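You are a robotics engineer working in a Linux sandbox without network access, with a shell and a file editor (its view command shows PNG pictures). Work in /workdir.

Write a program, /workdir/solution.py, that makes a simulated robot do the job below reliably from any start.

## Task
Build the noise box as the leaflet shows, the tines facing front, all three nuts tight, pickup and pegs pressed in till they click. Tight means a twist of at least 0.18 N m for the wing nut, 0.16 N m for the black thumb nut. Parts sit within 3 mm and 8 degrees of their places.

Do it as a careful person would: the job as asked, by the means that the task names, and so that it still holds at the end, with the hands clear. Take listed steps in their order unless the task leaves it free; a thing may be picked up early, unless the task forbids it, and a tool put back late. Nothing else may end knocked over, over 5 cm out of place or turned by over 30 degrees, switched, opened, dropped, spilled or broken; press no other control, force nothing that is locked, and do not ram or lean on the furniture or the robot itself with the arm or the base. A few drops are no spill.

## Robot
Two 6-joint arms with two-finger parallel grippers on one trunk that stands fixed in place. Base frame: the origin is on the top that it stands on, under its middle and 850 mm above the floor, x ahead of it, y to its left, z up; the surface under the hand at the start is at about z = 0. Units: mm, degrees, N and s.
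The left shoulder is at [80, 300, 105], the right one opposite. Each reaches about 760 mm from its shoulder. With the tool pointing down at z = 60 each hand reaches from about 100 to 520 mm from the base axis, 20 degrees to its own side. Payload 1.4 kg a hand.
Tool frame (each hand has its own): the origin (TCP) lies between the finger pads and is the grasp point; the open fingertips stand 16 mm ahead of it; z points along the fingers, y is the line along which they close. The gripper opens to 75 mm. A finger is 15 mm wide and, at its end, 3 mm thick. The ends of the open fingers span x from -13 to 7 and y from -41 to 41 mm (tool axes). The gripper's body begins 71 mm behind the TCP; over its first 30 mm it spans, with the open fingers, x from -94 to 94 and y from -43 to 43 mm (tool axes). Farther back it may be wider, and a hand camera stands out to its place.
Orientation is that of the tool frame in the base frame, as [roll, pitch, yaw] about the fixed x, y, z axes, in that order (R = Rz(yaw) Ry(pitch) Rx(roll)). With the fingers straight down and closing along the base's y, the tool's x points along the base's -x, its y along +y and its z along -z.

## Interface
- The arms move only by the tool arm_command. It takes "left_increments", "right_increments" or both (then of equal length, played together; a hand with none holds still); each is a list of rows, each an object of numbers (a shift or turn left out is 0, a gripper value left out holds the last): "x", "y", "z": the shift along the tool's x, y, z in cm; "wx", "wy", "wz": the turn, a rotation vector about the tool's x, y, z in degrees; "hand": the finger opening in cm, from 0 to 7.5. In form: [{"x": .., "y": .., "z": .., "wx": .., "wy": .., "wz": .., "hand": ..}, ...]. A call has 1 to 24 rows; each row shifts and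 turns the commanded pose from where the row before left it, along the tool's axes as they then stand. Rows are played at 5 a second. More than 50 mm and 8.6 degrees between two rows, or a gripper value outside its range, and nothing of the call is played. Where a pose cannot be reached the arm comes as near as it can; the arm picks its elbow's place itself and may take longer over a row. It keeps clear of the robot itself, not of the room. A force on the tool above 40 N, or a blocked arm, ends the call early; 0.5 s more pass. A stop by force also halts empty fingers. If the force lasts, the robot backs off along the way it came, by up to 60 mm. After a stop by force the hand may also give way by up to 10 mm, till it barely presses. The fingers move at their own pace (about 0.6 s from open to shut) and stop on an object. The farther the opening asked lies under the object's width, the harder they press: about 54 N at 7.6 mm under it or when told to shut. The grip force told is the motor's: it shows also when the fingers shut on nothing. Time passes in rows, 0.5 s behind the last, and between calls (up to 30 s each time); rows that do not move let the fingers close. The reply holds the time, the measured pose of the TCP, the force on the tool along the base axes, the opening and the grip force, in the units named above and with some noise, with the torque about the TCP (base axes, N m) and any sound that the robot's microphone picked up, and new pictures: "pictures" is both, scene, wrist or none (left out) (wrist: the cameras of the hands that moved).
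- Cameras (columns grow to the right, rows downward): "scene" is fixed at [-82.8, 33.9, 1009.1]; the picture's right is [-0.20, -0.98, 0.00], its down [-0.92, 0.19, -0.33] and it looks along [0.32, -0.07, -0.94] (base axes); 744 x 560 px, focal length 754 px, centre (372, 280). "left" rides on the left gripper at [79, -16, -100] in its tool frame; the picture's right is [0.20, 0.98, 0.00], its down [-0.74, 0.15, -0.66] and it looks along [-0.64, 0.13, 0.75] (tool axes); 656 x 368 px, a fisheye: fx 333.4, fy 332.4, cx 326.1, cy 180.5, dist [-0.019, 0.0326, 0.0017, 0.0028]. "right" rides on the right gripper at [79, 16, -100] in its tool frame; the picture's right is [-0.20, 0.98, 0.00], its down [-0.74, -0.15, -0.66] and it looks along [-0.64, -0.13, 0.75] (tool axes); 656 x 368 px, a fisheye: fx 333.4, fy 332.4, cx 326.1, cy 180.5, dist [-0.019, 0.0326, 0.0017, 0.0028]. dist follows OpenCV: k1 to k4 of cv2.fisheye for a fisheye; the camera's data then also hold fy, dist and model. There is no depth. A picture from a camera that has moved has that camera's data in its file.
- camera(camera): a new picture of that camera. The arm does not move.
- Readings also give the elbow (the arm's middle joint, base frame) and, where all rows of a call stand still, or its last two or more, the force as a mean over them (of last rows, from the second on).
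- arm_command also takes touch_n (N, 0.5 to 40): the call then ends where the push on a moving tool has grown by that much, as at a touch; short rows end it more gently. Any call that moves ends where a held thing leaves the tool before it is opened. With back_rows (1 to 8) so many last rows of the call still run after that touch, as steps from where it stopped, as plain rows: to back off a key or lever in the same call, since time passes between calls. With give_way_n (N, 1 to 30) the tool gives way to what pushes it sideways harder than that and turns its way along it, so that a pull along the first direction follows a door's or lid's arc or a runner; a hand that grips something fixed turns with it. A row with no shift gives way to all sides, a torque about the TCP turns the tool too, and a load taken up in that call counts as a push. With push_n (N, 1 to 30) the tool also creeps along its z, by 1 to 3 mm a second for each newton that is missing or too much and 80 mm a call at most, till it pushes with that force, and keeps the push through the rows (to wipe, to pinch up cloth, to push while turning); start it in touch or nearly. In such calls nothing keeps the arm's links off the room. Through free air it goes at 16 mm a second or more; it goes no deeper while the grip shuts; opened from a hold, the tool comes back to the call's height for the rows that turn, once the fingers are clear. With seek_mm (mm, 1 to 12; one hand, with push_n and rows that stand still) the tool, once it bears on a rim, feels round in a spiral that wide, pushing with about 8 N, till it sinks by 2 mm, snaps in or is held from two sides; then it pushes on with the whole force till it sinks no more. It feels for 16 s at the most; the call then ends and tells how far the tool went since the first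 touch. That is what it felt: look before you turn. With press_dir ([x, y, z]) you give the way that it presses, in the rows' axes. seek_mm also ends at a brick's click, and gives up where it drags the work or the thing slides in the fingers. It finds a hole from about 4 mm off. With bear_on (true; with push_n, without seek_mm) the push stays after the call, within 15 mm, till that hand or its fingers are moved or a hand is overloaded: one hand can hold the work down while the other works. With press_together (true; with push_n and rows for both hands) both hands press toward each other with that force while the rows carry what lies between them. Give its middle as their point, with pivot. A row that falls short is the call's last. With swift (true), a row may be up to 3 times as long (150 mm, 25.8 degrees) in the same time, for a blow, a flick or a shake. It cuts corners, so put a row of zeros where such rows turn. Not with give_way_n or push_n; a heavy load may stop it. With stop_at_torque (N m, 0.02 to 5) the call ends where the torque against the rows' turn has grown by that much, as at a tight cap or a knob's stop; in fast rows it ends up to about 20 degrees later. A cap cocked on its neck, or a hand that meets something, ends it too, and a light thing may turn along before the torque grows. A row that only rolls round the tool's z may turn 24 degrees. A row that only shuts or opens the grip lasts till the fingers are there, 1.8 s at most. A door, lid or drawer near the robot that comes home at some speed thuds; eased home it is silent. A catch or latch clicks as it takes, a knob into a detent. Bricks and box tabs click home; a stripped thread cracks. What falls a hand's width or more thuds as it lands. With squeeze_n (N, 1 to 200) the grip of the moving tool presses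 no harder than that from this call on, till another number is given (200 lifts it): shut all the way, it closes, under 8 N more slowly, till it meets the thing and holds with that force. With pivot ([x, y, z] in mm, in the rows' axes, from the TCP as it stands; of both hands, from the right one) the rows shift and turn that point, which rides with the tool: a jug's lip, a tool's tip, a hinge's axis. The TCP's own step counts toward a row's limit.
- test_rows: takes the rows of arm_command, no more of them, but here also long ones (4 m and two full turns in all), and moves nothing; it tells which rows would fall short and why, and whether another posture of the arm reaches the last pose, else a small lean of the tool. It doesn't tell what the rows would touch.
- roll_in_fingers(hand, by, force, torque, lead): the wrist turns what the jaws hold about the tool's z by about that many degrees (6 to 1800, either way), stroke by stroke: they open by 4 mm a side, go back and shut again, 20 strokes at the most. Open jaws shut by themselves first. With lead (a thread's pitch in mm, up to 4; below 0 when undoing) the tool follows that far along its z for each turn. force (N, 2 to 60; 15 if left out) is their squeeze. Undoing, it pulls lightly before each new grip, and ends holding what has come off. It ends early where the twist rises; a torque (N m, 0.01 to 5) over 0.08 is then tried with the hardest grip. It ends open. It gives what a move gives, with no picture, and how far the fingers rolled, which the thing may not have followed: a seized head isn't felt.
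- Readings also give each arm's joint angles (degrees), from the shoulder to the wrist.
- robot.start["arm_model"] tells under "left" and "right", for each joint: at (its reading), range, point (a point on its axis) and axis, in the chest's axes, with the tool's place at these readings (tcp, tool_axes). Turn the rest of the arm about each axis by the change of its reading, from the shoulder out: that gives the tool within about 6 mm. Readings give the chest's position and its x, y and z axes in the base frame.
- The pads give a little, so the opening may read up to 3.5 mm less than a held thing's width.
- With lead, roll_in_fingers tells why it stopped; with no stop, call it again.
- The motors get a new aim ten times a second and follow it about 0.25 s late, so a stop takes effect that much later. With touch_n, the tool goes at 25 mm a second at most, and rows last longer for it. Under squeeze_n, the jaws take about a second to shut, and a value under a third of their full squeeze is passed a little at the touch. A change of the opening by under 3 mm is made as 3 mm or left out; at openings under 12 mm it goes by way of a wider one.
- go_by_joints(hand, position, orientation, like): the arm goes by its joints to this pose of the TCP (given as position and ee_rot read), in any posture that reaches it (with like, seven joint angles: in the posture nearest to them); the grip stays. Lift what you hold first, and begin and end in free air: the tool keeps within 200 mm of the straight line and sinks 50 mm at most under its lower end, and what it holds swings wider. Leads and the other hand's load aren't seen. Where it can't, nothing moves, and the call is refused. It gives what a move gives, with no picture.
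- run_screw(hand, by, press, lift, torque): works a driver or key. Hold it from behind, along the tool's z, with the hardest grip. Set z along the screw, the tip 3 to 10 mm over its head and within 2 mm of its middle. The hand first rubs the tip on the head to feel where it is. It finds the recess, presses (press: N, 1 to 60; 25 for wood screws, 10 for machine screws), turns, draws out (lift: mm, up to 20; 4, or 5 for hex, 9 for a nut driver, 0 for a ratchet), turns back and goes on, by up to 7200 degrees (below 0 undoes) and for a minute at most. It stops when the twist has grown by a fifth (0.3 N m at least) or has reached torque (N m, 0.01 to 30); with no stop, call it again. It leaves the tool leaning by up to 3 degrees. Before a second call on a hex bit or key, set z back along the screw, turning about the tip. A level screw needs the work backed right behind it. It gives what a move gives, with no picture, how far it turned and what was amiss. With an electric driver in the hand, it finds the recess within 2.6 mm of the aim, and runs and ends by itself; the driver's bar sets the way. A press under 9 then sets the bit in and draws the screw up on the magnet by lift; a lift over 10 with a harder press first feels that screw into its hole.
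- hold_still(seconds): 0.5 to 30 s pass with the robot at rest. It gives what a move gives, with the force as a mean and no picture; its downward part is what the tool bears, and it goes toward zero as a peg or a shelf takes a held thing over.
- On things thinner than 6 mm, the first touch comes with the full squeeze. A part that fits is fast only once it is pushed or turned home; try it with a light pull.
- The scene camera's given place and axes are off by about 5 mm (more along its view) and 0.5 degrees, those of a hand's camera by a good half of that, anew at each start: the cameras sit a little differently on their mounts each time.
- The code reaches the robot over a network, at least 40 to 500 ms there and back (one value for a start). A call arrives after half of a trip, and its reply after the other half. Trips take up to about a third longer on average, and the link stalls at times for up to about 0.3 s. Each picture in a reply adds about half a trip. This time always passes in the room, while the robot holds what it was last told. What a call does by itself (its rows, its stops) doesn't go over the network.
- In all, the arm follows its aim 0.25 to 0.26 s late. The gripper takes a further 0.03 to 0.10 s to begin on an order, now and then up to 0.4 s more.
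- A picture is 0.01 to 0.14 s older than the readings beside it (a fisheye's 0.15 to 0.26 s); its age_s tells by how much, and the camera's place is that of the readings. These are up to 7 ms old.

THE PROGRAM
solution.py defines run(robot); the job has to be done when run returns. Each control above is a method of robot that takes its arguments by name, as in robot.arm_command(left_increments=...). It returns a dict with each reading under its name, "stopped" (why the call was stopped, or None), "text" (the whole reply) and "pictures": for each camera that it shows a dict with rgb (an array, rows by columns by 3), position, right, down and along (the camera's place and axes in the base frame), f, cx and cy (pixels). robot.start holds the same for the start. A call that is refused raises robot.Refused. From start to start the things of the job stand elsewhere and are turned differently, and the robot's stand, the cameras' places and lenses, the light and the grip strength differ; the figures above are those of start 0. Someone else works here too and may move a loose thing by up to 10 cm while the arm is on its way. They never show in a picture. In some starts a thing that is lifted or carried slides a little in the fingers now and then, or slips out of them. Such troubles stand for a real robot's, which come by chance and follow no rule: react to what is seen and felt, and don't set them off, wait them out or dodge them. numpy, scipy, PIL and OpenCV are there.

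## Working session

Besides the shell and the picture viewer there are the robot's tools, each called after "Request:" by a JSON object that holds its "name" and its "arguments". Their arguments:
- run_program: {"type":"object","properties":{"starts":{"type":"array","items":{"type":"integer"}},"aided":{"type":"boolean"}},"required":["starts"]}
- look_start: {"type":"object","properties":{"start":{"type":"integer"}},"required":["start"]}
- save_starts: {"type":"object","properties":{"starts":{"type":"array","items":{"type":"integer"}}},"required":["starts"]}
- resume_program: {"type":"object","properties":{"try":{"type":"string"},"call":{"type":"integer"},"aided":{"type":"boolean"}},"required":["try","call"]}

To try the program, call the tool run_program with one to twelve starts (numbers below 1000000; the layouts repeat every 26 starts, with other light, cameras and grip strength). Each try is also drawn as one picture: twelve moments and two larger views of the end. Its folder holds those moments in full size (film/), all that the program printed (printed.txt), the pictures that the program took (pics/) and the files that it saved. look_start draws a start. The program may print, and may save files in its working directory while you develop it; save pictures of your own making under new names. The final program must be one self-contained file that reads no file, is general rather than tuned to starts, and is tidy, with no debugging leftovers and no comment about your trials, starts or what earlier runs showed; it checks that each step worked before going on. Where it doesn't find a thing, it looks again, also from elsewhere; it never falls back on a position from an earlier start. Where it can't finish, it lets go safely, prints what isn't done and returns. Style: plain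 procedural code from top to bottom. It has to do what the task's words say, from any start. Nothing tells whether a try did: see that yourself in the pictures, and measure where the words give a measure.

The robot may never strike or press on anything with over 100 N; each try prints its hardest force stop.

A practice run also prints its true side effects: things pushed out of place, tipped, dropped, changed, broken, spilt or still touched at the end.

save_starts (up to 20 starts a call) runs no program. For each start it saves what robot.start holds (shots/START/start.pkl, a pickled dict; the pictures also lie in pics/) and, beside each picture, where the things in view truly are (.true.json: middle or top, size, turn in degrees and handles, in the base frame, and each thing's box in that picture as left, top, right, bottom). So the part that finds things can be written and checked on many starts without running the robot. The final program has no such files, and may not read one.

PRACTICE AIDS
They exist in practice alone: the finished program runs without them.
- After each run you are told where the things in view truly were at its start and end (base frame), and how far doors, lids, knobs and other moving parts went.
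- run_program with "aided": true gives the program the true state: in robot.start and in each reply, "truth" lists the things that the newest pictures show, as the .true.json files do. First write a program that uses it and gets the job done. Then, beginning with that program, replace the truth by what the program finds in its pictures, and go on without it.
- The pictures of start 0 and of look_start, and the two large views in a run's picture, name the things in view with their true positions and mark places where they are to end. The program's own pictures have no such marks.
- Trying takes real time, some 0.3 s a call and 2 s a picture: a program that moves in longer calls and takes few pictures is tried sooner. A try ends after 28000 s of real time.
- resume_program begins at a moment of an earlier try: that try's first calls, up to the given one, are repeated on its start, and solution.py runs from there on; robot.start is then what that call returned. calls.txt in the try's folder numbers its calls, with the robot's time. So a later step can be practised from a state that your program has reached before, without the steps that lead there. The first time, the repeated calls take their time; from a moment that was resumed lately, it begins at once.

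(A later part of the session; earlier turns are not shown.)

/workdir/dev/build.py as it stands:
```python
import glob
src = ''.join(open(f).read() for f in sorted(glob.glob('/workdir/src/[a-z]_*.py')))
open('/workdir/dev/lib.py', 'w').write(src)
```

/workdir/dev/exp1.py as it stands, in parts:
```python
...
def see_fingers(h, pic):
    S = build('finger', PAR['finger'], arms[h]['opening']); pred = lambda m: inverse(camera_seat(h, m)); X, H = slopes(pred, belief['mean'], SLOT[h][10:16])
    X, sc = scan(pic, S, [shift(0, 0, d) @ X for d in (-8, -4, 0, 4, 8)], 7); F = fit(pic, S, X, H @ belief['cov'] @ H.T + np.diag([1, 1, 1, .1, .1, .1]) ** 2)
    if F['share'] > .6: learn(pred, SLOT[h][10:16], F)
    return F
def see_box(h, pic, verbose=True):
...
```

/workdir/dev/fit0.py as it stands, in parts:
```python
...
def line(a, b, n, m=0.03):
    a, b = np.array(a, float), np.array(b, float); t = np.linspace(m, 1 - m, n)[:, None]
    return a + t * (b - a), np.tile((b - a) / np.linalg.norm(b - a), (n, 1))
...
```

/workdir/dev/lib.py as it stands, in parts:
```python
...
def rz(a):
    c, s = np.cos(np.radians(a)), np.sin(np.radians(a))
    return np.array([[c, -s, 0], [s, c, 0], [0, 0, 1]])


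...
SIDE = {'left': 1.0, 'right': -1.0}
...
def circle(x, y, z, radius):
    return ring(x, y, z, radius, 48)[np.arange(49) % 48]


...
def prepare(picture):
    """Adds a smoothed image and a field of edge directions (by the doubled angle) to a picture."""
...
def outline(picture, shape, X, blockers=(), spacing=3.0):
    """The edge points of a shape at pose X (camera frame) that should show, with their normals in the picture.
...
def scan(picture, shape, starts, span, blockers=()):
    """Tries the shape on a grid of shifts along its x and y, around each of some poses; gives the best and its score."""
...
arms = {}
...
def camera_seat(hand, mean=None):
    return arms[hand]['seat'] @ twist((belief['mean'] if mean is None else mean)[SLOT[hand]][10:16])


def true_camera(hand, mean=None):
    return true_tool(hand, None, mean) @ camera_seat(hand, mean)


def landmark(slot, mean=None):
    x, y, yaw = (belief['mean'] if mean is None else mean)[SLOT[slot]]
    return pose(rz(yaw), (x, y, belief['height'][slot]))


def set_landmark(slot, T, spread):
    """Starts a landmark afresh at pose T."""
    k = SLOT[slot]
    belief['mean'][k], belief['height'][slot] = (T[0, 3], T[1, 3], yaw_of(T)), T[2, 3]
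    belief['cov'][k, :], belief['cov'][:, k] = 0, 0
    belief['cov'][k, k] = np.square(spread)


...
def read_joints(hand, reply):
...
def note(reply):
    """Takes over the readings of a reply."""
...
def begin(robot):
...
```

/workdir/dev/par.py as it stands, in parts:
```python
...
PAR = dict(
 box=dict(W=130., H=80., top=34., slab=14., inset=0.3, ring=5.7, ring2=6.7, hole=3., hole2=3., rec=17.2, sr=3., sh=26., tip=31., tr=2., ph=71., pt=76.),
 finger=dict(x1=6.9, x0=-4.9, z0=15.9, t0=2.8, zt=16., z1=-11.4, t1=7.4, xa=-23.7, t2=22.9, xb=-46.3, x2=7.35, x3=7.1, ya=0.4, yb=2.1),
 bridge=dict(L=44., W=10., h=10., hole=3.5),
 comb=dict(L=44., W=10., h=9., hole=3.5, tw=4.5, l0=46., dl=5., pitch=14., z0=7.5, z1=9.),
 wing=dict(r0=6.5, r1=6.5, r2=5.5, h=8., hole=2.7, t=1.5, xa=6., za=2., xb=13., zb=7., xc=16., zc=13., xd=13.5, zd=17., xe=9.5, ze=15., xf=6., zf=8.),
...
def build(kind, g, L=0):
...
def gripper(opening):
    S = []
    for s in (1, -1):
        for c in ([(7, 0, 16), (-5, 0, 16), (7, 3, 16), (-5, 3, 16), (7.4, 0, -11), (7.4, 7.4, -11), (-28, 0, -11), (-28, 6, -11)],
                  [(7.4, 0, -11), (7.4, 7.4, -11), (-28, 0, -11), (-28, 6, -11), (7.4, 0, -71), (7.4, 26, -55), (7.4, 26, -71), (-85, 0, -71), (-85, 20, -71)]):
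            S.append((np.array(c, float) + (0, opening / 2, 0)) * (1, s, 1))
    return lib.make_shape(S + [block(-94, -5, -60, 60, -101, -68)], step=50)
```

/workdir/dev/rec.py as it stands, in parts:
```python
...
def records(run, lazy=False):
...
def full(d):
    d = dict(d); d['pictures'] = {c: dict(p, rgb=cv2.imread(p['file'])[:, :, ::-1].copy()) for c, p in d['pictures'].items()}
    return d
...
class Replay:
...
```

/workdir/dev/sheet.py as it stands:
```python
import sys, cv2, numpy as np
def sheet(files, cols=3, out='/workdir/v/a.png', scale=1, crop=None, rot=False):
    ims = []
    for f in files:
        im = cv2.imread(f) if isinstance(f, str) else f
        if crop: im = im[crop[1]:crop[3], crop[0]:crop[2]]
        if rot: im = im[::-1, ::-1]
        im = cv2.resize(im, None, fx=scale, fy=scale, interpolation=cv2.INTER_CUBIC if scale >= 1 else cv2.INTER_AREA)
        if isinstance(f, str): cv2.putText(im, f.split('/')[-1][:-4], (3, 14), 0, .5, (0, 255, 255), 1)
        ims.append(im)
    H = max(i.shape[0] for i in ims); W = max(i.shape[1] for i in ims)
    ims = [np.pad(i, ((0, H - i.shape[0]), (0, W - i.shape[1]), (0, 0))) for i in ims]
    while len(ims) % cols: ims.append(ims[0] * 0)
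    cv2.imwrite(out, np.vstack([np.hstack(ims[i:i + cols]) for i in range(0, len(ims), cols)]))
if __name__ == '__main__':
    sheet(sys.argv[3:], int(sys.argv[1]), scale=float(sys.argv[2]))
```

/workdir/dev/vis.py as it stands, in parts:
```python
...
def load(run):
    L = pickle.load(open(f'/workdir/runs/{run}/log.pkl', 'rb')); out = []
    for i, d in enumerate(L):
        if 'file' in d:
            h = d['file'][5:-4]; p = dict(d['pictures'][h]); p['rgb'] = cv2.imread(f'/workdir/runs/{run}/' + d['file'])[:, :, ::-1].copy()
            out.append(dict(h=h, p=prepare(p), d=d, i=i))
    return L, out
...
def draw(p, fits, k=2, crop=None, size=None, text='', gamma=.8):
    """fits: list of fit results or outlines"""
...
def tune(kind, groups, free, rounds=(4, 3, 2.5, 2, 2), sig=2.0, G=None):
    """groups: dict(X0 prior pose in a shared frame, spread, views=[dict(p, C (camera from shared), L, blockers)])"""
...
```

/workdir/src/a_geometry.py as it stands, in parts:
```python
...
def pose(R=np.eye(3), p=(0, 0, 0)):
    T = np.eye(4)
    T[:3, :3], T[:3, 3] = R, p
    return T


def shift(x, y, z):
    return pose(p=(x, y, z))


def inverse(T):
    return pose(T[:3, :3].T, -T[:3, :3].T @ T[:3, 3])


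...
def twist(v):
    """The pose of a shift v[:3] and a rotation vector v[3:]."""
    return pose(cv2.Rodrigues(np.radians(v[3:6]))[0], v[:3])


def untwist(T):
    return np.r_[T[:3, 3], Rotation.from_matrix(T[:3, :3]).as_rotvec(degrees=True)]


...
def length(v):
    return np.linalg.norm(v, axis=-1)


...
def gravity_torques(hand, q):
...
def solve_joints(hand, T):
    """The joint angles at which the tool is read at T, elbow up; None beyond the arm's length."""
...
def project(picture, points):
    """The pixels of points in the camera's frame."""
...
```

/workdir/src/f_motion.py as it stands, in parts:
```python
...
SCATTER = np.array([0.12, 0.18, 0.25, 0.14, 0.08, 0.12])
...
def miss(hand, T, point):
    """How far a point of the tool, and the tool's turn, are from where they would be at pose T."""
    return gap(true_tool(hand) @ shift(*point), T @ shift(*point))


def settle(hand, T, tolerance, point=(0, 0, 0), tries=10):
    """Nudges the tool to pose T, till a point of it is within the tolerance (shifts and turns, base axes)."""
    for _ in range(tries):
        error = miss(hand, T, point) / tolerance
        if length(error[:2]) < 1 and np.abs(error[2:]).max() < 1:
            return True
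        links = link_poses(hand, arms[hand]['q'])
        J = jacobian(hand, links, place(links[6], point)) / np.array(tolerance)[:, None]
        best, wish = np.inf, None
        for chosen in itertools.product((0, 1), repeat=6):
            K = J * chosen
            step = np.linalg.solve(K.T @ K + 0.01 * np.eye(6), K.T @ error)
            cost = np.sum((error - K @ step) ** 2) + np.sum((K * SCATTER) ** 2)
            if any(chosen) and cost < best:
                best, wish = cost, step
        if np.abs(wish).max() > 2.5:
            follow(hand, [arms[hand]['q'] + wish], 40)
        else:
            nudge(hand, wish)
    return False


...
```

```bash
cd /workdir/dev; cat > g1.py <<'EOF'
from vis import *
from rec import *
import exp1, lib, io, contextlib
out = {}
for run in ('012_start5', '012_start7'):
    R = records(run); begin(Replay(run)); t = R[0][2]['truth'][0]; set_landmark('box', pose(rz(t['yaw']), t['centre'][:2] + [34]), (4, 4, 1.5))
    hist = {h: [] for h in SIDE}; D = {h: [] for h in SIDE}; cmd = {}; calls = []
    for name, kw, d in R[1:]:
        if name == 'mark': continue
        if name == 'go_by_joints': cmd[kw['hand']] = pose(Rotation.from_euler('xyz', kw['orientation'], degrees=True).as_matrix(), kw['position'])
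        if name == 'arm_command':
            h = 'left' if 'left_increments' in kw else 'right'; seq = []
            for r in kw[h + '_increments']: cmd[h] = cmd[h] @ twist(np.array([r[k] for k in ('x', 'y', 'z', 'wx', 'wy', 'wz')]) * [10, 10, 10, 1, 1, 1]); seq.append(solve_joints(h, cmd[h]))
            q0 = arms[h]['q']; calls.append((h, q0, np.array(seq), read_joints(h, d)[0]))
        if name != 'camera':
            note(d)
            for h in SIDE: hist[h].append(arms[h]['q'])
        else:
            h = kw['camera']; pic = prepare(full(d)['pictures'][h])
            if len(D[h]) < 2: exp1.see_fingers(h, pic)
            F = exp1.see_box(h, pic, False); D[h].append(dict(X=F['pose'], info=F['information'], q=arms[h]['q'], aim=solve_joints(h, cmd[h]), n=len(hist[h]), slack=arms[h]['slack'], file=pic['file'], inn=F['inn']))
    out[run] = dict(D=D, hist=hist, mean=belief['mean'], calls=calls, seat={h: camera_seat(h) for h in SIDE})
pickle.dump(out, open('g1.pkl', 'wb'))
EOF
python3 g1.py; cat > g2.py <<'EOF'
from vis import *
out = pickle.load(open('g1.pkl', 'rb'))
rows = []
for run, o in out.items():
    for h in SIDE:
        x = o['mean'][SLOT[h]]; b = o['mean'][SLOT['box']]; B = pose(rz(b[2]), (b[0], b[1], 34)); H = np.array(o['hist'][h])
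        for i in range(8, len(o['D'][h])):
            if (i - 8) % 4 == 0: continue
            a, c = o['D'][h][i - 1], o['D'][h][i]
            qa, qc = [solve_joints(h, B @ inverse(e['X']) @ inverse(o['seat'][h])) - x[:6] for e in (a, c)]
            def play(n, w):
                s = np.zeros(6)
                for d in np.diff(H[:n], axis=0): s = np.clip(s - d, -w, w)
                return s
            rows.append(dict(y=(qc - c['q']) - (qa - a['q']), e=(c['aim'] - c['q']) - (a['aim'] - a['q']), dq=c['q'] - a['q'], p={w: play(c['n'], w) - play(a['n'], w) for w in (.03, .06, .1, .15, .2, .3)}, k=(run[-1], h[0])))
Y = np.array([r['y'] for r in rows]); E = np.array([r['e'] for r in rows]); DQ = np.array([r['dq'] for r in rows])
print('raw', Y.std(0)); print(np.corrcoef(Y.T))
for w in (.03, .06, .1, .15, .2, .3):
    P = np.array([r['p'][w] for r in rows]); print(w, 'rms', (Y - P).std(0) * 10, 'gain', (Y * P).sum(0) / (P * P).sum(0))
for j in range(6):
    A = np.c_[E[:, j], DQ[:, j], np.array([r['p'][.1][j] for r in rows])]; c = np.linalg.lstsq(A, Y[:, j], rcond=None)[0]; print(j, c, (Y[:, j] - A @ c).std())
im = np.full((400, 1800, 3), 255, np.uint8)
for j in range(6):
    cv2.line(im, (j * 300 + 150, 0), (j * 300 + 150, 400), (200, 200, 200)); cv2.line(im, (0, 200), (1800, 200), (200, 200, 200))
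    for r in rows: cv2.circle(im, (int(j * 300 + 150 + np.clip(r['dq'][j] * 100, -140, 140)), int(200 - r['y'][j] * 400)), 3, {('5', 'l'): (255, 0, 0), ('5', 'r'): (0, 160, 0), ('7', 'l'): (0, 0, 255), ('7', 'r'): (0, 0, 0)}[r['k']], -1)
cv2.imwrite('../v/a.png', im)
for h, q0, seq, q1 in out['012_start7']['calls'][-48:-20]:
    if len(seq) < 10: d = seq - seq[0]; print('wish', d[-1], 'peak', d[abs(d).argmax(0), range(6)], 'got', q1 - q0)
EOF
python3 g2.py
```

```text
raw [0.1  0.06 0.08 0.06 0.07 0.04]
[[ 1.    0.07 -0.19  0.02  0.48  0.21]
 [ 0.07  1.   -0.83  0.45 -0.06  0.14]
 [-0.19 -0.83  1.   -0.55  0.13 -0.07]
 [ 0.02  0.45 -0.55  1.   -0.12  0.03]
 [ 0.48 -0.06  0.13 -0.12  1.    0.52]
 [ 0.21  0.14 -0.07  0.03  0.52  1.  ]]
0.03 rms [0.81 0.61 0.8  0.49 0.57 0.42] gain [2.4  0.71 0.68 1.07 1.15 0.56]
0.06 rms [0.63 0.74 0.83 0.6  0.56 0.72] gain [1.57 0.32 0.41 0.51 0.66 0.27]
0.1 rms [0.48 1.   0.86 0.91 0.86 1.18] gain [1.18 0.11 0.3  0.26 0.39 0.15]
0.15 rms [0.43 1.36 0.88 1.36 1.44 1.62] gain [0.93 0.03 0.27 0.14 0.24 0.1 ]
0.2 rms [0.52 1.72 0.88 1.76 2.01 2.06] gain [ 0.81 -0.    0.3   0.08  0.18  0.07]
0.3 rms [0.67 2.25 0.9  2.33 3.04 2.98] gain [ 0.69 -0.02  0.29  0.05  0.12  0.04]
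0 [-0.09  0.01  1.07] 0.04387100431371865
1 [-0.    0.08  0.14] 0.05674764048315963
2 [ 0.08 -0.24  0.2 ] 0.07428137089431762
3 [0.   0.02 0.29] 0.05404226761590931
4 [-0.14 -0.02  0.19] 0.042812585152705876
5 [-0.04  0.01  0.15] 0.037846663323162985
wish [ 0.    0.    0.   -0.    0.    0.19] peak [ 0.    0.    0.   -0.    0.    1.89] got [-0.02 -0.   -0.01  0.01 -0.02  0.19]
wish [ 0.    0.   -0.    0.    0.    0.06] peak [ 0.    0.   -0.    0.    0.    1.62] got [-0.01 -0.01  0.01  0.01  0.   -0.  ]
wish [ 0.   -0.    0.   -0.    0.    0.09] peak [ 0.   -0.    0.   -0.   -0.    1.77] got [ 0.   -0.   -0.   -0.01  0.04  0.  ]
wish [ 0.    0.51  0.   -0.39  0.    0.37] peak [ 0.    2.95 -0.   -2.56 -0.    2.46] got [-0.02  0.5  -0.   -0.49 -0.03  0.34]
wish [-0.   -0.    0.   -0.    0.43  0.76] peak [-0.   -0.    0.   -0.    2.24  3.3 ] got [ 0.11 -0.02 -0.   -0.01  0.3   0.91]
wish [ 0.    0.    0.    0.    0.   -0.66] peak [ 0.    0.    0.    0.    0.   -2.65] got [-0.07  0.01  0.01  0.02 -0.09 -0.73]
wish [ 0.   0.   0.   0.  -0.   0.2] peak [ 0.    0.    0.    0.   -0.    1.96] got [-0.04 -0.03  0.05 -0.03  0.02  0.08]
wish [-0.    0.    0.   -0.    0.    0.12] peak [-0.    0.    0.   -0.    0.    1.96] got [-0.01 -0.    0.    0.   -0.01  0.04]
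wish [0.  0.  0.  0.  0.  0.1] peak [0.   0.   0.   0.   0.   2.01] got [-0.05 -0.    0.   -0.   -0.01  0.08]
wish [0.   0.   0.   0.   0.   0.29] peak [0.   0.   0.   0.   0.   2.42] got [-0.01 -0.   -0.01  0.   -0.03  0.29]
wish [0.   0.   0.   0.   0.   0.02] peak [0.   0.   0.   0.   0.   1.87] got [ 0.  -0.   0.  -0.   0.   0.1]
wish [ 0.    0.    0.    0.    0.   -0.22] peak [ 0.    0.    0.    0.    0.   -1.65] got [-0.    0.03  0.   -0.01 -0.02 -0.35]
wish [-0.    0.    0.    0.    0.    0.28] peak [-0.    0.    0.    0.    0.    2.31] got [-0.02 -0.04  0.02 -0.02  0.02  0.29]
wish [ 0.    0.58 -0.    0.21 -0.46  0.46] peak [-0.    3.15  0.    2.41 -2.27  2.68] got [-0.08  0.44 -0.06  0.22 -0.31  0.32]
wish [ 0.    0.    0.    0.   -0.    0.55] peak [ 0.    0.    0.    0.   -0.    3.03] got [-0.03 -0.01 -0.01 -0.01 -0.02  0.39]
wish [ 0.   -0.    0.   -0.   -0.14 -0.34] peak [-0.   -0.    0.   -0.   -1.86 -1.74] got [-0.01  0.01  0.01  0.01 -0.18 -0.41]
wish [ 0.    0.   -0.    0.   -0.    0.17] peak [ 0.    0.   -0.    0.   -0.    2.45] got [ 0.   -0.01 -0.01  0.    0.01  0.3 ]
wish [ 0.    0.    0.    0.    0.   -0.28] peak [ 0.    0.    0.    0.    0.   -1.53] got [-0.04 -0.02  0.   -0.02  0.   -0.22]
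wish [-0.    0.   -0.   -0.   -0.    0.25] peak [-0.    0.   -0.   -0.   -0.    2.45] got [-0.01  0.02 -0.    0.02 -0.01  0.3 ]
wish [ 0.    0.   -0.    0.    0.   -0.18] peak [ 0.   0.  -0.   0.   0.  -1.4] got [-0.   -0.05  0.05 -0.04  0.02 -0.2 ]
wish [-0.    0.   -0.    0.   -0.    0.18] peak [-0.    0.   -0.    0.   -0.    2.24] got [-0.02  0.01  0.   -0.01  0.01  0.09]
wish [0.   0.   0.   0.   0.   0.21] peak [0.   0.   0.   0.   0.   2.41] got [ 0.   -0.01 -0.    0.01  0.    0.2 ]
wish [ 0.   -0.    0.    0.    0.   -0.14] peak [-0.  -0.   0.   0.   0.  -1.3] got [-0.01 -0.    0.    0.   -0.   -0.2 ]
wish [ 0.    0.62 -0.    0.    0.    0.68] peak [ 0.    3.33 -0.    0.    0.    3.4 ] got [-0.01  0.26  0.   -0.01 -0.01  0.75]
wish [-0.    0.35 -0.    0.    0.   -0.  ] peak [-0.    3.28 -0.    0.    0.   -0.  ] got [-0.02  0.21  0.04 -0.05  0.   -0.01]
wish [ 0.    0.52  0.    0.   -0.51  0.  ] peak [ 0.    3.62 -0.    0.   -2.55  0.  ] got [ 0.1   0.46 -0.03  0.08 -0.6   0.01]
wish [ 0.   -0.    0.    0.    0.43  0.3 ] peak [ 0.   -0.    0.    0.    2.43  2.53] got [-0.06 -0.    0.01 -0.01  0.6   0.37]
```

View /workdir/v/a.png

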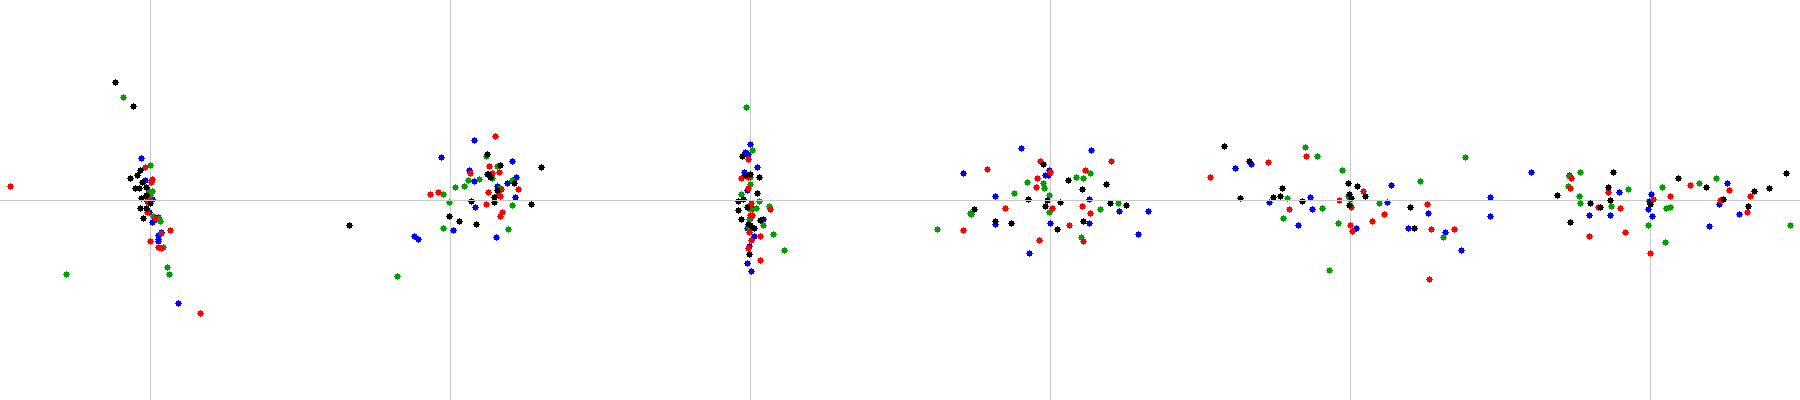

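```bash
cd /workdir/dev; cat > g3.py <<'EOF'
from vis import *
out = pickle.load(open('g1.pkl', 'rb'))
im = np.full((400, 1800, 3), 255, np.uint8)
G1 = np.array([0.75, 0.87, 0.79, 0.56, 0.66, 0.57]); G2 = np.array([0.33, 0.55, 0.48, 0.41, 0.34, 0.4])
for run, o in out.items():
  for hh in SIDE:
    last = np.zeros(6); age = np.zeros(6); T = [[] for j in range(6)]; far = []
    for h, q0, seq, q1 in o['calls']:
        if h != hh: continue
        d = seq - seq[0]; got = q1 - q0
        if len(seq) < 9 and abs(d[-1]).max() < 2.6 and abs(d).max() > 1:
            w = d[-1]; pk = d[abs(d).argmax(0), range(6)]
            for j in range(6):
                if abs(pk[j]) > .5:
                    s = np.sign(pk[j]); thr = s * (G1[j] * w[j] + G2[j] * (pk[j] - w[j]) - got[j]); T[j].append((s, thr, s * got[j], age[j], s == last[j], gravity_torques(h, q0)[j]))
        elif abs(got).max() > 3: far.append(np.where(abs(got) > 2, np.sign(got) * (seq[-1] - REST - q1), np.nan))
        age = np.where(abs(got) > .1, 0, age + 1); last = np.where(abs(got) > .1, np.sign(got), last)
    print(run, hh, 'far short', np.nanmean(far, 0), np.nanstd(far, 0))
    for j in range(6):
        A = np.array(T[j])
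        if len(A): print('  j', j, *[f'{s:+d}: n {int((A[:,0]==s).sum())} thr {A[A[:,0]==s,1].mean():.2f}±{A[A[:,0]==s,1].std():.2f}' for s in (1, -1) if (A[:, 0] == s).any()])
        if j == 1 and hh == 'right': print(A[A[:, 0] > 0][:14].T)
EOF
python3 g3.py
```

```text
012_start5 left far short [0.14 0.41 0.24 0.52 0.19 0.11] [0.13 0.35 0.31 0.19 0.1  0.08]
  j 1 +1: n 18 thr 1.40±0.20 -1: n 6 thr 1.22±0.36
  j 3 +1: n 9 thr 0.73±0.11 -1: n 8 thr 0.80±0.08
  j 4 +1: n 11 thr 0.53±0.09 -1: n 8 thr 0.52±0.08
  j 5 +1: n 39 thr 0.40±0.06 -1: n 44 thr 0.45±0.10
012_start5 right far short [0.13 0.33 0.1  0.47 0.4  0.25] [0.19 0.34 0.35 0.17 0.1  0.13]
  j 0 -1: n 1 thr 0.33±0.00
  j 1 +1: n 16 thr 1.56±0.19 -1: n 3 thr 0.81±0.23
[[ 1.    1.    1.    1.    1.    1.    1.    1.    1.    1.    1.    1.    1.    1.  ]
 [ 1.29  1.24  1.41  1.24  1.46  1.6   1.54  1.53  1.7   1.58  1.84  1.56  1.83  1.78]
 [ 0.43  0.5   0.2   0.38  0.19  0.42  0.21  0.5   0.19  0.64  0.01  0.76  0.16  0.27]
 [ 0.    3.    1.    6.    7.    9.    0.    3.    1.    0.    1.   11.    0.    2.  ]
 [ 1.    1.    1.    1.    0.    1.    1.    1.    1.    1.    1.    1.    0.    0.  ]
 [ 7.38  7.45  7.5   7.53  7.64  7.64  7.68  7.71  7.78  7.9   8.01  8.    8.03  6.69]]
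  j 3 +1: n 10 thr 0.94±0.13 -1: n 8 thr 0.65±0.12
  j 4 +1: n 12 thr 0.70±0.06 -1: n 10 thr 0.69±0.07
  j 5 +1: n 32 thr 0.42±0.11 -1: n 35 thr 0.52±0.09
012_start7 left far short [0.12 0.18 0.38 0.34 0.36 0.35] [0.17 0.33 0.24 0.21 0.08 0.14]
  j 0 -1: n 1 thr 0.10±0.00
  j 1 +1: n 18 thr 1.34±0.17 -1: n 4 thr 1.14±0.22
  j 3 +1: n 8 thr 0.62±0.11 -1: n 7 thr 0.73±0.16
  j 4 +1: n 10 thr 0.59±0.04 -1: n 8 thr 0.65±0.06
  j 5 +1: n 34 thr 0.48±0.11 -1: n 37 thr 0.68±0.11
012_start7 right far short [0.18 0.31 0.13 0.29 0.08 0.41] [0.23 0.29 0.27 0.33 0.09 0.18]
  j 1 +1: n 17 thr 1.40±0.26 -1: n 2 thr 1.07±0.13
[[1.   1.   1.   1.   1.   1.   1.   1.   1.   1.   1.   1.   1.   1.  ]
 [1.09 1.04 1.19 1.43 1.11 1.16 1.26 1.15 1.35 1.29 1.48 1.77 1.7  1.69]
 [0.83 0.51 0.23 0.   1.19 0.46 0.42 0.45 0.29 0.5  0.44 0.26 0.21 0.46]
 [0.   1.   3.   8.   0.   0.   4.   0.   8.   9.   0.   9.   0.   0.  ]
 [1.   1.   1.   1.   1.   0.   1.   0.   1.   1.   1.   1.   1.   1.  ]
 [6.75 6.86 6.91 6.94 7.13 7.25 7.3  7.15 7.21 7.24 7.67 7.71 7.74 7.77]]
  j 3 +1: n 12 thr 0.90±0.10 -1: n 4 thr 0.68±0.05
  j 4 +1: n 6 thr 0.47±0.08 -1: n 14 thr 0.47±0.07
  j 5 +1: n 50 thr 0.71±0.09 -1: n 38 thr 0.42±0.09
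```

```bash
cd /workdir/src; sed -i 's/^BACKLASH = .*/BACKLASH = np.array([0.14, 0, 0, 0.03, 0.04, 0.02])/' e_belief.py; sed -i 's/^REST = .*/REST = np.array([0, -0.08, -0.22, 0, 0, 0])/; s/^DRAG = .*/DRAG = np.array([0.55, 1.2, 1.1, 1.4, 1.15, 1.05])/' f_motion.py; python3 - <<'EOF'
s = open('f_motion.py').read()
s = s.replace('''    for _ in range(tries):
        error = miss(hand, T, point) / tolerance
        if length(error[:2]) < 1 and np.abs(error[2:]).max() < 1:
            return True
''', '''    for count in range(tries):
        error = miss(hand, T, point) / tolerance
        if max(length(error[:2]), abs(error[2]), np.abs(error[3:]).max() / 1.5) < 1 + 0.06 * count:
            return True
''').replace("cost = np.sum((error - K @ step) ** 2) + np.sum((K * SCATTER) ** 2)", "cost = np.sum((error - K @ step) ** 2) + np.sum((K * SCATTER) ** 2) * (0.6 if count else 0.2)")
open('f_motion.py', 'w').write(s)
EOF
cd ../dev; python3 build.py; cat > f3.py <<'EOF'
from vis import *
out = pickle.load(open('g1.pkl', 'rb')); groups = []
from rec import records
for run, o in out.items():
    R = records(run)
    for h in SIDE:
        for e in o['D'][h][2:9] + o['D'][h][12::4]:
            p = prepare(dict(R[0][2]['pictures'][h], rgb=cv2.imread(e['file'])[:, :, ::-1].copy()))
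            groups.append(dict(X0=e['X'], spread=(1, 1, 1, .3, .3, .3), views=[dict(p=p, C=np.eye(4), blockers=[(gripper(75), inverse(o['seat'][h]))])]))
G = tune('box', groups, ['W', 'H', 'top', 'slab', 'ring', 'ring2', 'hole', 'hole2', 'rec', 'sr', 'sh', 'tip', 'tr', 'ph', 'pt'], (5, 4, 3, 3, 2, 2, 2), 3)
sheet([draw(groups[i]['views'][0]['p'], [groups[i]['views'][0]['F']], 1.5) for i in (1, 8, 16, 44)], 2)
EOF
python3 f3.py
```

```text
box share 0.89 rms 0.24 W=130.08(0.02), H=80.04(0.01), top=15.42(0.45), slab=11.10(0.47), ring=5.57(0.01), ring2=6.59(0.01), hole=2.79(0.01), hole2=3.85(0.02), rec=17.17(0.01), sr=2.84(0.01), sh=25.24(0.15), tip=27.88(0.09), tr=1.71(0.04), ph=72.95(0.85), pt=76.47(0.24)Traceback (most recent call last):
  File "/workdir/dev/f3.py", line 11, in <module>
    sheet([draw(groups[i]['views'][0]['p'], [groups[i]['views'][0]['F']], 1.5) for i in (1, 8, 16, 44)], 2)
                ~~~~~~^^^
IndexError: list index out of range
```

View /workdir/v/a.png

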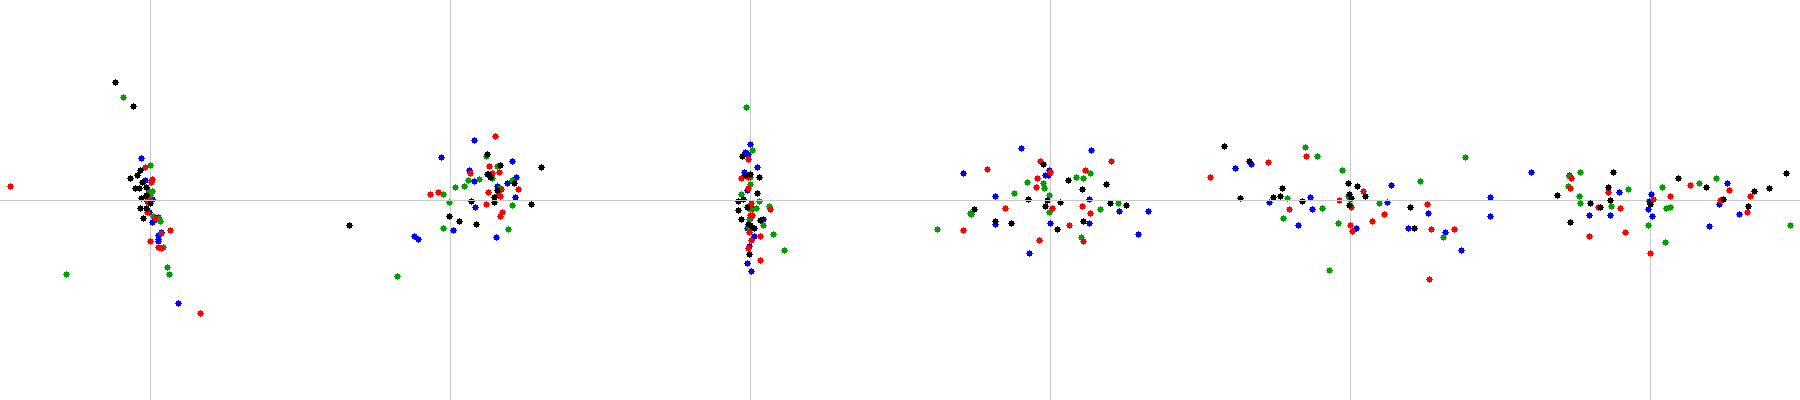

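```bash
cd /workdir/dev; python3 - <<'EOF'
s = open('par.py').read()
s = s.replace("ring=5.7, ring2=6.7, hole=3., hole2=3., rec=17.2, sr=3., sh=26., tip=31., tr=2., ph=71., pt=76.", "ring=5.57, ring2=6.6, hole=2.8, hole2=3.85, rec=17.17, sr=2.85, sh=25., tip=28., tr=1.7, ph=73., pt=76.")
open('par.py', 'w').write(s)
EOF
cat > f4.py <<'EOF'
from vis import *
import exp1, types
out = {}
for run in ('006_start0', '007_start0', '007_start5', '007_start7', '007_start11'):
    L, V = load(run); begin(types.SimpleNamespace(start=L[0])); t = L[0].get('truth') or pickle.load(open('../runs/007_start0/log.pkl', 'rb'))[0]['truth']
    set_landmark('box', pose(rz(t[0]['yaw']), t[0]['centre'][:2] + [34]), (1, 1, .5)); Vi = {v['i']: v for v in V}
    for rep in range(2):
        for i, d in enumerate(L):
            note(d)
            if i in Vi:
                v = Vi[i]; h = v['h']
                if rep == 0 and d['tag'] != 'small':
                    if arms[h]['opening'] > 50 and (d['tag'] == 'finger' or run[2] == '6' and i % 3 == 0): exp1.see_fingers(h, v['p'])
                    if run[2] == '6' and v['d']['file'][:4] in 'p001 p002 p003 p004 p014 p015 p016 p017 p018 p019 p020 p021': continue
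                    exp1.see_box(h, v['p'], False)
                if rep == 1:
                    v['F'] = exp1.see_box(h, v['p'], False); v['C'] = true_camera(h); v['B'] = landmark('box'); v['seat'] = camera_seat(h); v['open'] = arms[h]['opening']
    print(run, np.array([v['F']['share'] for v in V]))
    out[run] = dict(truth=t, V=[dict(h=v['h'], file=f'/workdir/runs/{run}/' + v['d']['file'], cam={k: x for k, x in v['d']['pictures'][v['h']].items()}, C=v['C'], B=v['B'], seat=v['seat'], open=v['open'], share=v['F']['share'], count=v['F']['count'], X=v['F']['pose'], tag=v['d']['tag']) for v in V if v['d']['tag'] != 'small'])
pickle.dump(out, open('views.pkl', 'wb'))
EOF
python3 f4.py; cat >> vis.py <<'EOF'
_pics = {}
def pic_of(v):
    if v['file'] not in _pics: _pics[v['file']] = prepare(dict(v['cam'], rgb=cv2.imread(v['file'])[:, :, ::-1].copy()))
    return _pics[v['file']]
def blk(v): return [(gripper(v['open']), inverse(v['seat']))]
EOF
cat > f5.py <<'EOF'
from vis import *
out = pickle.load(open('views.pkl', 'rb')); groups = []
for run, o in out.items():
    for v in o['V']:
        eye = inverse(v['X'])[:3, 3]
        if v['share'] > .6 and (abs(eye[0]) > 165 or abs(eye[1]) > 115): groups.append(dict(X0=v['X'], spread=(1, 1, 1, .3, .3, .3), views=[dict(p=pic_of(v), C=np.eye(4), blockers=blk(v))]))
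print(len(groups))
G = tune('box', groups[:40], ['W', 'H', 'top', 'slab', 'inset', 'sr', 'sh', 'tip', 'tr', 'ph', 'pt'], (5, 4, 3, 3, 2, 2, 2), 2)
sheet([draw(groups[i]['views'][0]['p'], [groups[i]['views'][0]['F']], 1.5) for i in (1, 3, 6, 9)], 2)
EOF
python3 f5.py
```

```text
006_start0 [0.93 0.98 0.   0.92 0.79 0.83 0.9  0.92 0.97 0.78 0.7  0.79 0.72 0.   0.   0.64 0.98 0.91 0.8  0.69 0.72 0.73 0.78 0.92 0.77]
007_start0 [0.93 0.93 0.91 0.89 0.89 0.92 0.81 0.8  0.97 0.86 0.85 0.9  0.9  0.87 0.9  0.88 0.87 0.88 0.86 0.9  0.93 0.89 0.89 0.87 0.9  0.92 0.95 0.8  0.87 0.92 0.73 0.89 0.8  0.87 0.92 0.95 0.84 0.96 0.94
 0.89 0.89 0.89 0.89 0.9  0.9  0.9  0.86 0.9  0.78 0.92 0.95 0.93 0.95 0.92 0.95 0.91 0.93 0.94 0.92 0.91 0.94 0.92 0.92 0.92 0.96 0.89 0.87 0.89 0.95 0.85 0.83 0.9  0.96 0.85 0.87 0.83 0.87 0.94
 0.8  0.84]
007_start5 [0.92 0.93 0.89 0.89 0.89 0.89 0.89 0.77 0.84 0.84 0.76 0.69 0.72 0.71 0.74 0.72 0.71 0.72 0.71 0.74 0.73 0.75 0.73 0.71 0.81 0.92 0.82 0.76 0.88 0.76 0.78 0.94 0.66 0.79 0.84 0.9  0.85 0.71 0.92
 0.96 0.88 0.9  0.9  0.9  0.88 0.9  0.91 0.92 0.86 0.82 0.87 0.74 0.75 0.76 0.73 0.77 0.75 0.76 0.74 0.75 0.75 0.71 0.72 0.75 0.89 0.89 0.77 0.75 0.93 0.88 0.89 0.93 0.8  0.77 0.86 0.66 0.85 0.81
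 0.87 0.94]
007_start7 [0.85 0.88 0.89 0.9  0.9  0.89 0.83 0.74 0.89 0.94 0.69 0.82 0.83 0.83 0.82 0.83 0.85 0.86 0.82 0.83 0.85 0.83 0.84 0.82 0.78 0.9  0.88 0.65 0.88 0.74 0.83 0.78 0.79 0.87 0.94 0.89 0.93 0.86 0.88
 0.84 0.91 0.9  0.89 0.9  0.9  0.91 0.97 0.84 0.97 0.81 0.84 0.86 0.87 0.86 0.87 0.85 0.89 0.88 0.86 0.88 0.9  0.88 0.87 0.88 0.78 0.97 0.89 0.86 0.76 0.86 0.8  0.87 0.91 0.92 0.84 0.76 0.96 0.88
 0.72 0.88]
007_start11 [0.79 0.78 0.78 0.77 0.79 0.79 0.86 0.8  0.96 0.82 0.88 0.82 0.82 0.85 0.85 0.83 0.85 0.87 0.86 0.86 0.88 0.87 0.85 0.85 0.91 0.85 0.86 0.88 0.89 0.89 0.84 0.82 0.83 0.81 0.92 0.86 0.84 0.92 0.93
 0.86 0.84 0.86 0.88 0.89 0.89 0.88 0.9  0.82 0.85 0.86 0.94 0.81 0.81 0.83 0.84 0.83 0.86 0.81 0.83 0.83 0.81 0.82 0.82 0.84 0.73 0.74 0.78 0.92 0.86 0.7  0.72 0.82 0.73 0.87 0.81 0.96 0.86 0.85
 0.95 0.97]
147
box share 0.87 rms 0.27 W=130.05(0.02), H=80.03(0.01), top=39.35(0.06), slab=14.93(0.03), inset=0.35(0.02), sr=2.89(0.01), sh=24.69(0.16), tip=27.47(0.05), tr=1.74(0.03), ph=73.59(0.34), pt=75.58(0.14)
```

View /workdir/v/a.png

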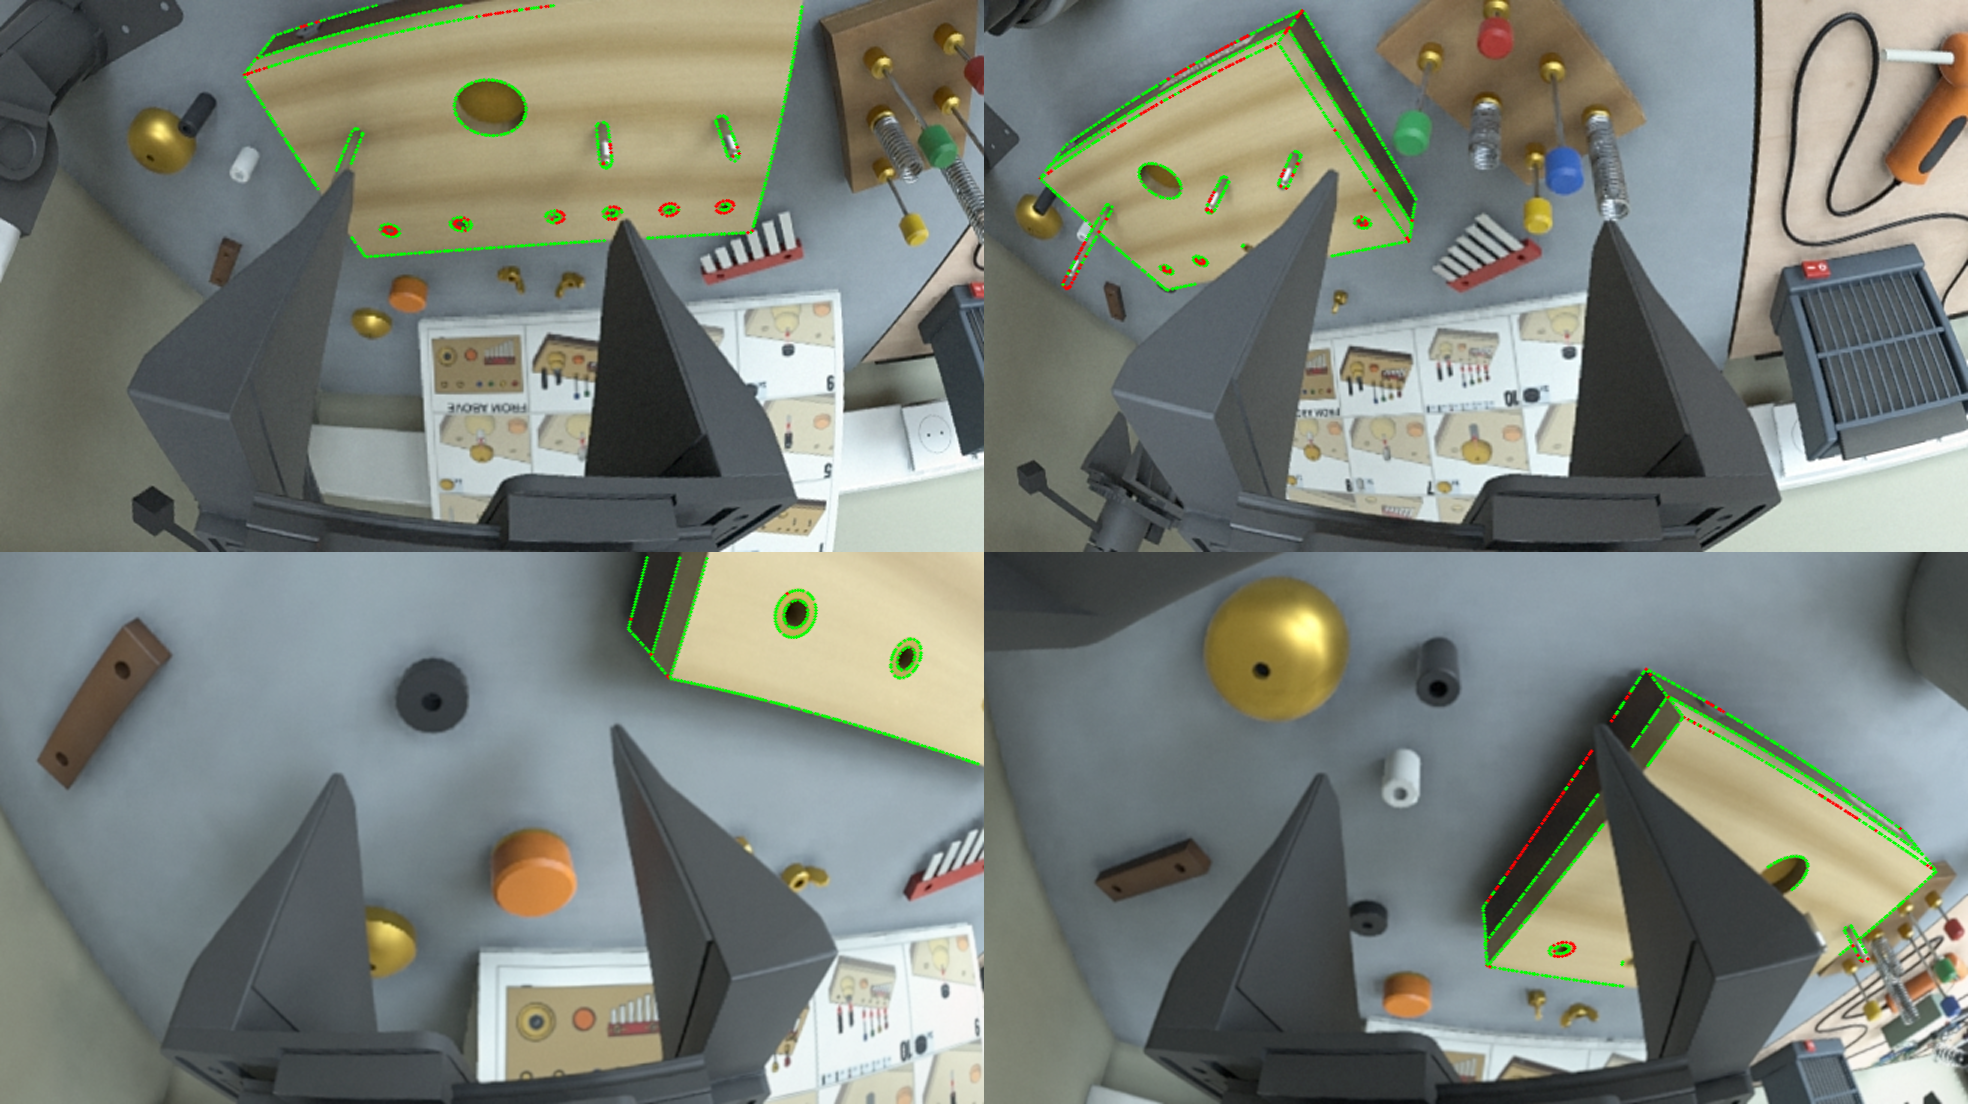

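```bash
cd /workdir/dev; sed -i 's/top=34., slab=14., inset=0.3/top=40., slab=15., inset=0.3/; s/sr=2.85, sh=25., tip=28., tr=1.7, ph=73., pt=76./sr=2.88, sh=24.7, tip=27.5, tr=1.7, ph=72.7, pt=75.5/' par.py; sed -i 's/\[34\]/[40]/' f4.py exp1.py; python3 f4.py > /dev/null; cat > f6.py <<'EOF'
from vis import *
import sys
out = pickle.load(open('views.pkl', 'rb'))
NAME = dict(bridge='walnut bridge', comb='tine comb', wing='wing nut', pickup='orange pickup', black='long black sleeve', white='short white sleeve', thumb='black thumb nut', large='large bell', small='small bell')
def groups_for(kind, name, z=0, L=0, dyaw=0, near=260, per=5):
    S = build(kind, PAR[kind], L); groups = []
    for run, o in out.items():
        for t in o['truth']:
            if t['name'] != name: continue
            X0 = pose(rz(t['yaw'] + dyaw), t['centre'][:2] + [z])
            if kind == 'comb': X0 = X0 @ shift(0, 23, 0)
            c = []
            for v in o['V']:
                X = inverse(v['C']) @ X0; d = length(X[:3, 3])
                if d > near or v['tag'] == 'finger' and v['open'] < 70: continue
                p = pic_of(v); bl = blk(v) + [(BOX, inverse(v['C']) @ v['B'])]; n = len(outline(p, S, X, bl)['points']); uv = project(p, X[:3, 3])
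                if n > .9 * len(outline(p, S, X)['points']) and n > 20 and 20 < uv[1] < 300 and 30 < uv[0] < 620: c.append((d, v, bl))
            for d, v, bl in sorted(c, key=lambda x: x[0])[:per]:
                p = pic_of(v); X, sc = scan(p, S, [inverse(v['C']) @ X0], 5, bl)
                groups.append(dict(X0=v['C'] @ X, spread=(1.5, 1.5, .7, .2, .2, 1.5), views=[dict(p=p, C=inverse(v['C']), blockers=bl, L=L)], d=d, off=untwist(inverse(X0) @ v['C'] @ X), run=run))
    return sorted(groups, key=lambda g: g['d'])
BOX = build('box', PAR['box'])
if __name__ == '__main__':
    ims = []
    for kind in sys.argv[1:]:
        groups = groups_for(kind, NAME[kind])[:14]
        free = [k for k in PAR[kind] if k not in dict(large=['z2', 'z3', 'z4'], small=['z2', 'z3', 'z4']).get(kind, [])]
        G = tune(kind, groups, free, (4, 3, 3, 2, 2, 2), 1)
        print('   ', len(groups), 'd', round(groups[0]['d']), round(groups[-1]['d']), 'offset', np.mean([g['off'] + g['v'] for g in groups], 0), np.std([g['off'] + g['v'] for g in groups], 0))
        ims += [draw(g['views'][0]['p'], [g['views'][0]['F']], crop=8, size=320, text=kind) for g in groups[:2] + groups[4:5]]
    sheet(ims, 6)
EOF
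python3 f6.py bridge comb wing pickup black white thumb large small
```

```text
bridge share 0.88 rms 0.41 L=44.15(0.12), W=10.04(0.03), h=8.30(0.16), hole=3.31(0.06)
    2 d 185 221 offset [-2.84 -1.69 -0.18  0.17 -0.12 -1.11] [2.13 0.68 2.23 0.24 0.32 0.04]
comb share 0.92 rms 0.19 L=43.46(0.09), W=8.96(0.03), h=7.90(0.12), hole=3.35(0.05), tw=4.05(0.01), l0=47.80(0.10), dl=4.95(0.02), pitch=13.84(0.03), z0=7.60(0.14), z1=7.66(0.13)
    2 d 177 183 offset [ 3.83  0.41 -1.08  0.03 -0.27 -0.93] [0.55 0.61 0.29 0.01 0.03 0.02]
wing share 0.79 rms 0.37 r0=6.60(0.09), r1=6.92(0.03), r2=5.50(1.00), h=8.69(0.15), hole=3.03(0.03), t=1.50(0.03), xa=7.22(0.75), za=0.81(0.67), xb=14.32(0.22), zb=7.08(0.33), xc=15.77(0.11), zc=13.42(0.32), xd=13.38(0.12), zd=16.76(0.19), xe=8.70(0.17), ze=14.80(0.24), xf=5.64(0.44), zf=8.19(0.91)
    7 d 171 223 offset [ 0.28 -1.6  -0.07 -0.    0.01 -0.76] [2.16 1.97 0.26 0.03 0.03 0.47]
pickup share 0.84 rms 0.34 r0=16.40(0.08), r1=16.81(0.06), z1=17.55(0.19), r2=14.97(0.05), h=20.39(0.13)
    4 d 172 252 offset [ 1.32 -1.91 -0.13  0.05 -0.03  0.08] [1.91 2.75 1.16 0.17 0.09 0.27]
black share 0.81 rms 0.35 r=7.09(0.05), h=29.43(0.29), hole=3.04(0.05)
    2 d 190 191 offset [ 0.34 -1.58 -0.04  0.02 -0.03  0.02] [0.04 0.05 0.06 0.01 0.   0.02]
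white share 0.87 rms 0.34 r=7.28(0.04), h=21.11(0.17), hole=2.98(0.05)
    4 d 190 254 offset [-0.65 -1.98  0.03  0.01 -0.02 -0.17] [0.3  0.3  0.17 0.03 0.06 0.19]
thumb share 0.87 rms 0.32 r=11.48(0.06), h=9.22(0.19), hole=3.12(0.07)
    2 d 168 254 offset [ 0.06 -1.34  0.14 -0.03 -0.01  0.04] [0.4  1.09 0.52 0.01 0.   0.16]
large share 0.95 rms 0.43 r=27.54(0.12), z1=4.49(0.96), r2=27.10(0.11), r3=19.00(1.00), r4=12.00(1.00), r5=5.00(1.00), h=23.24(0.23), hole=3.05(0.06)
    2 d 200 200 offset [-1.24 -2.77  0.14  0.21 -0.08 -0.32] [0.03 0.02 0.11 0.01 0.04 0.05]
small share 0.68 rms 0.44 r=21.87(0.12), z1=3.29(0.72), r2=20.52(0.45), r3=17.41(0.19), r4=10.00(1.00), r5=5.00(1.00), h=20.22(0.21), hole=3.30(0.14)
    2 d 184 258 offset [-0.55 -1.61  0.13  0.   -0.04 -0.11] [2.27 2.3  0.1  0.05 0.04 0.04]
```

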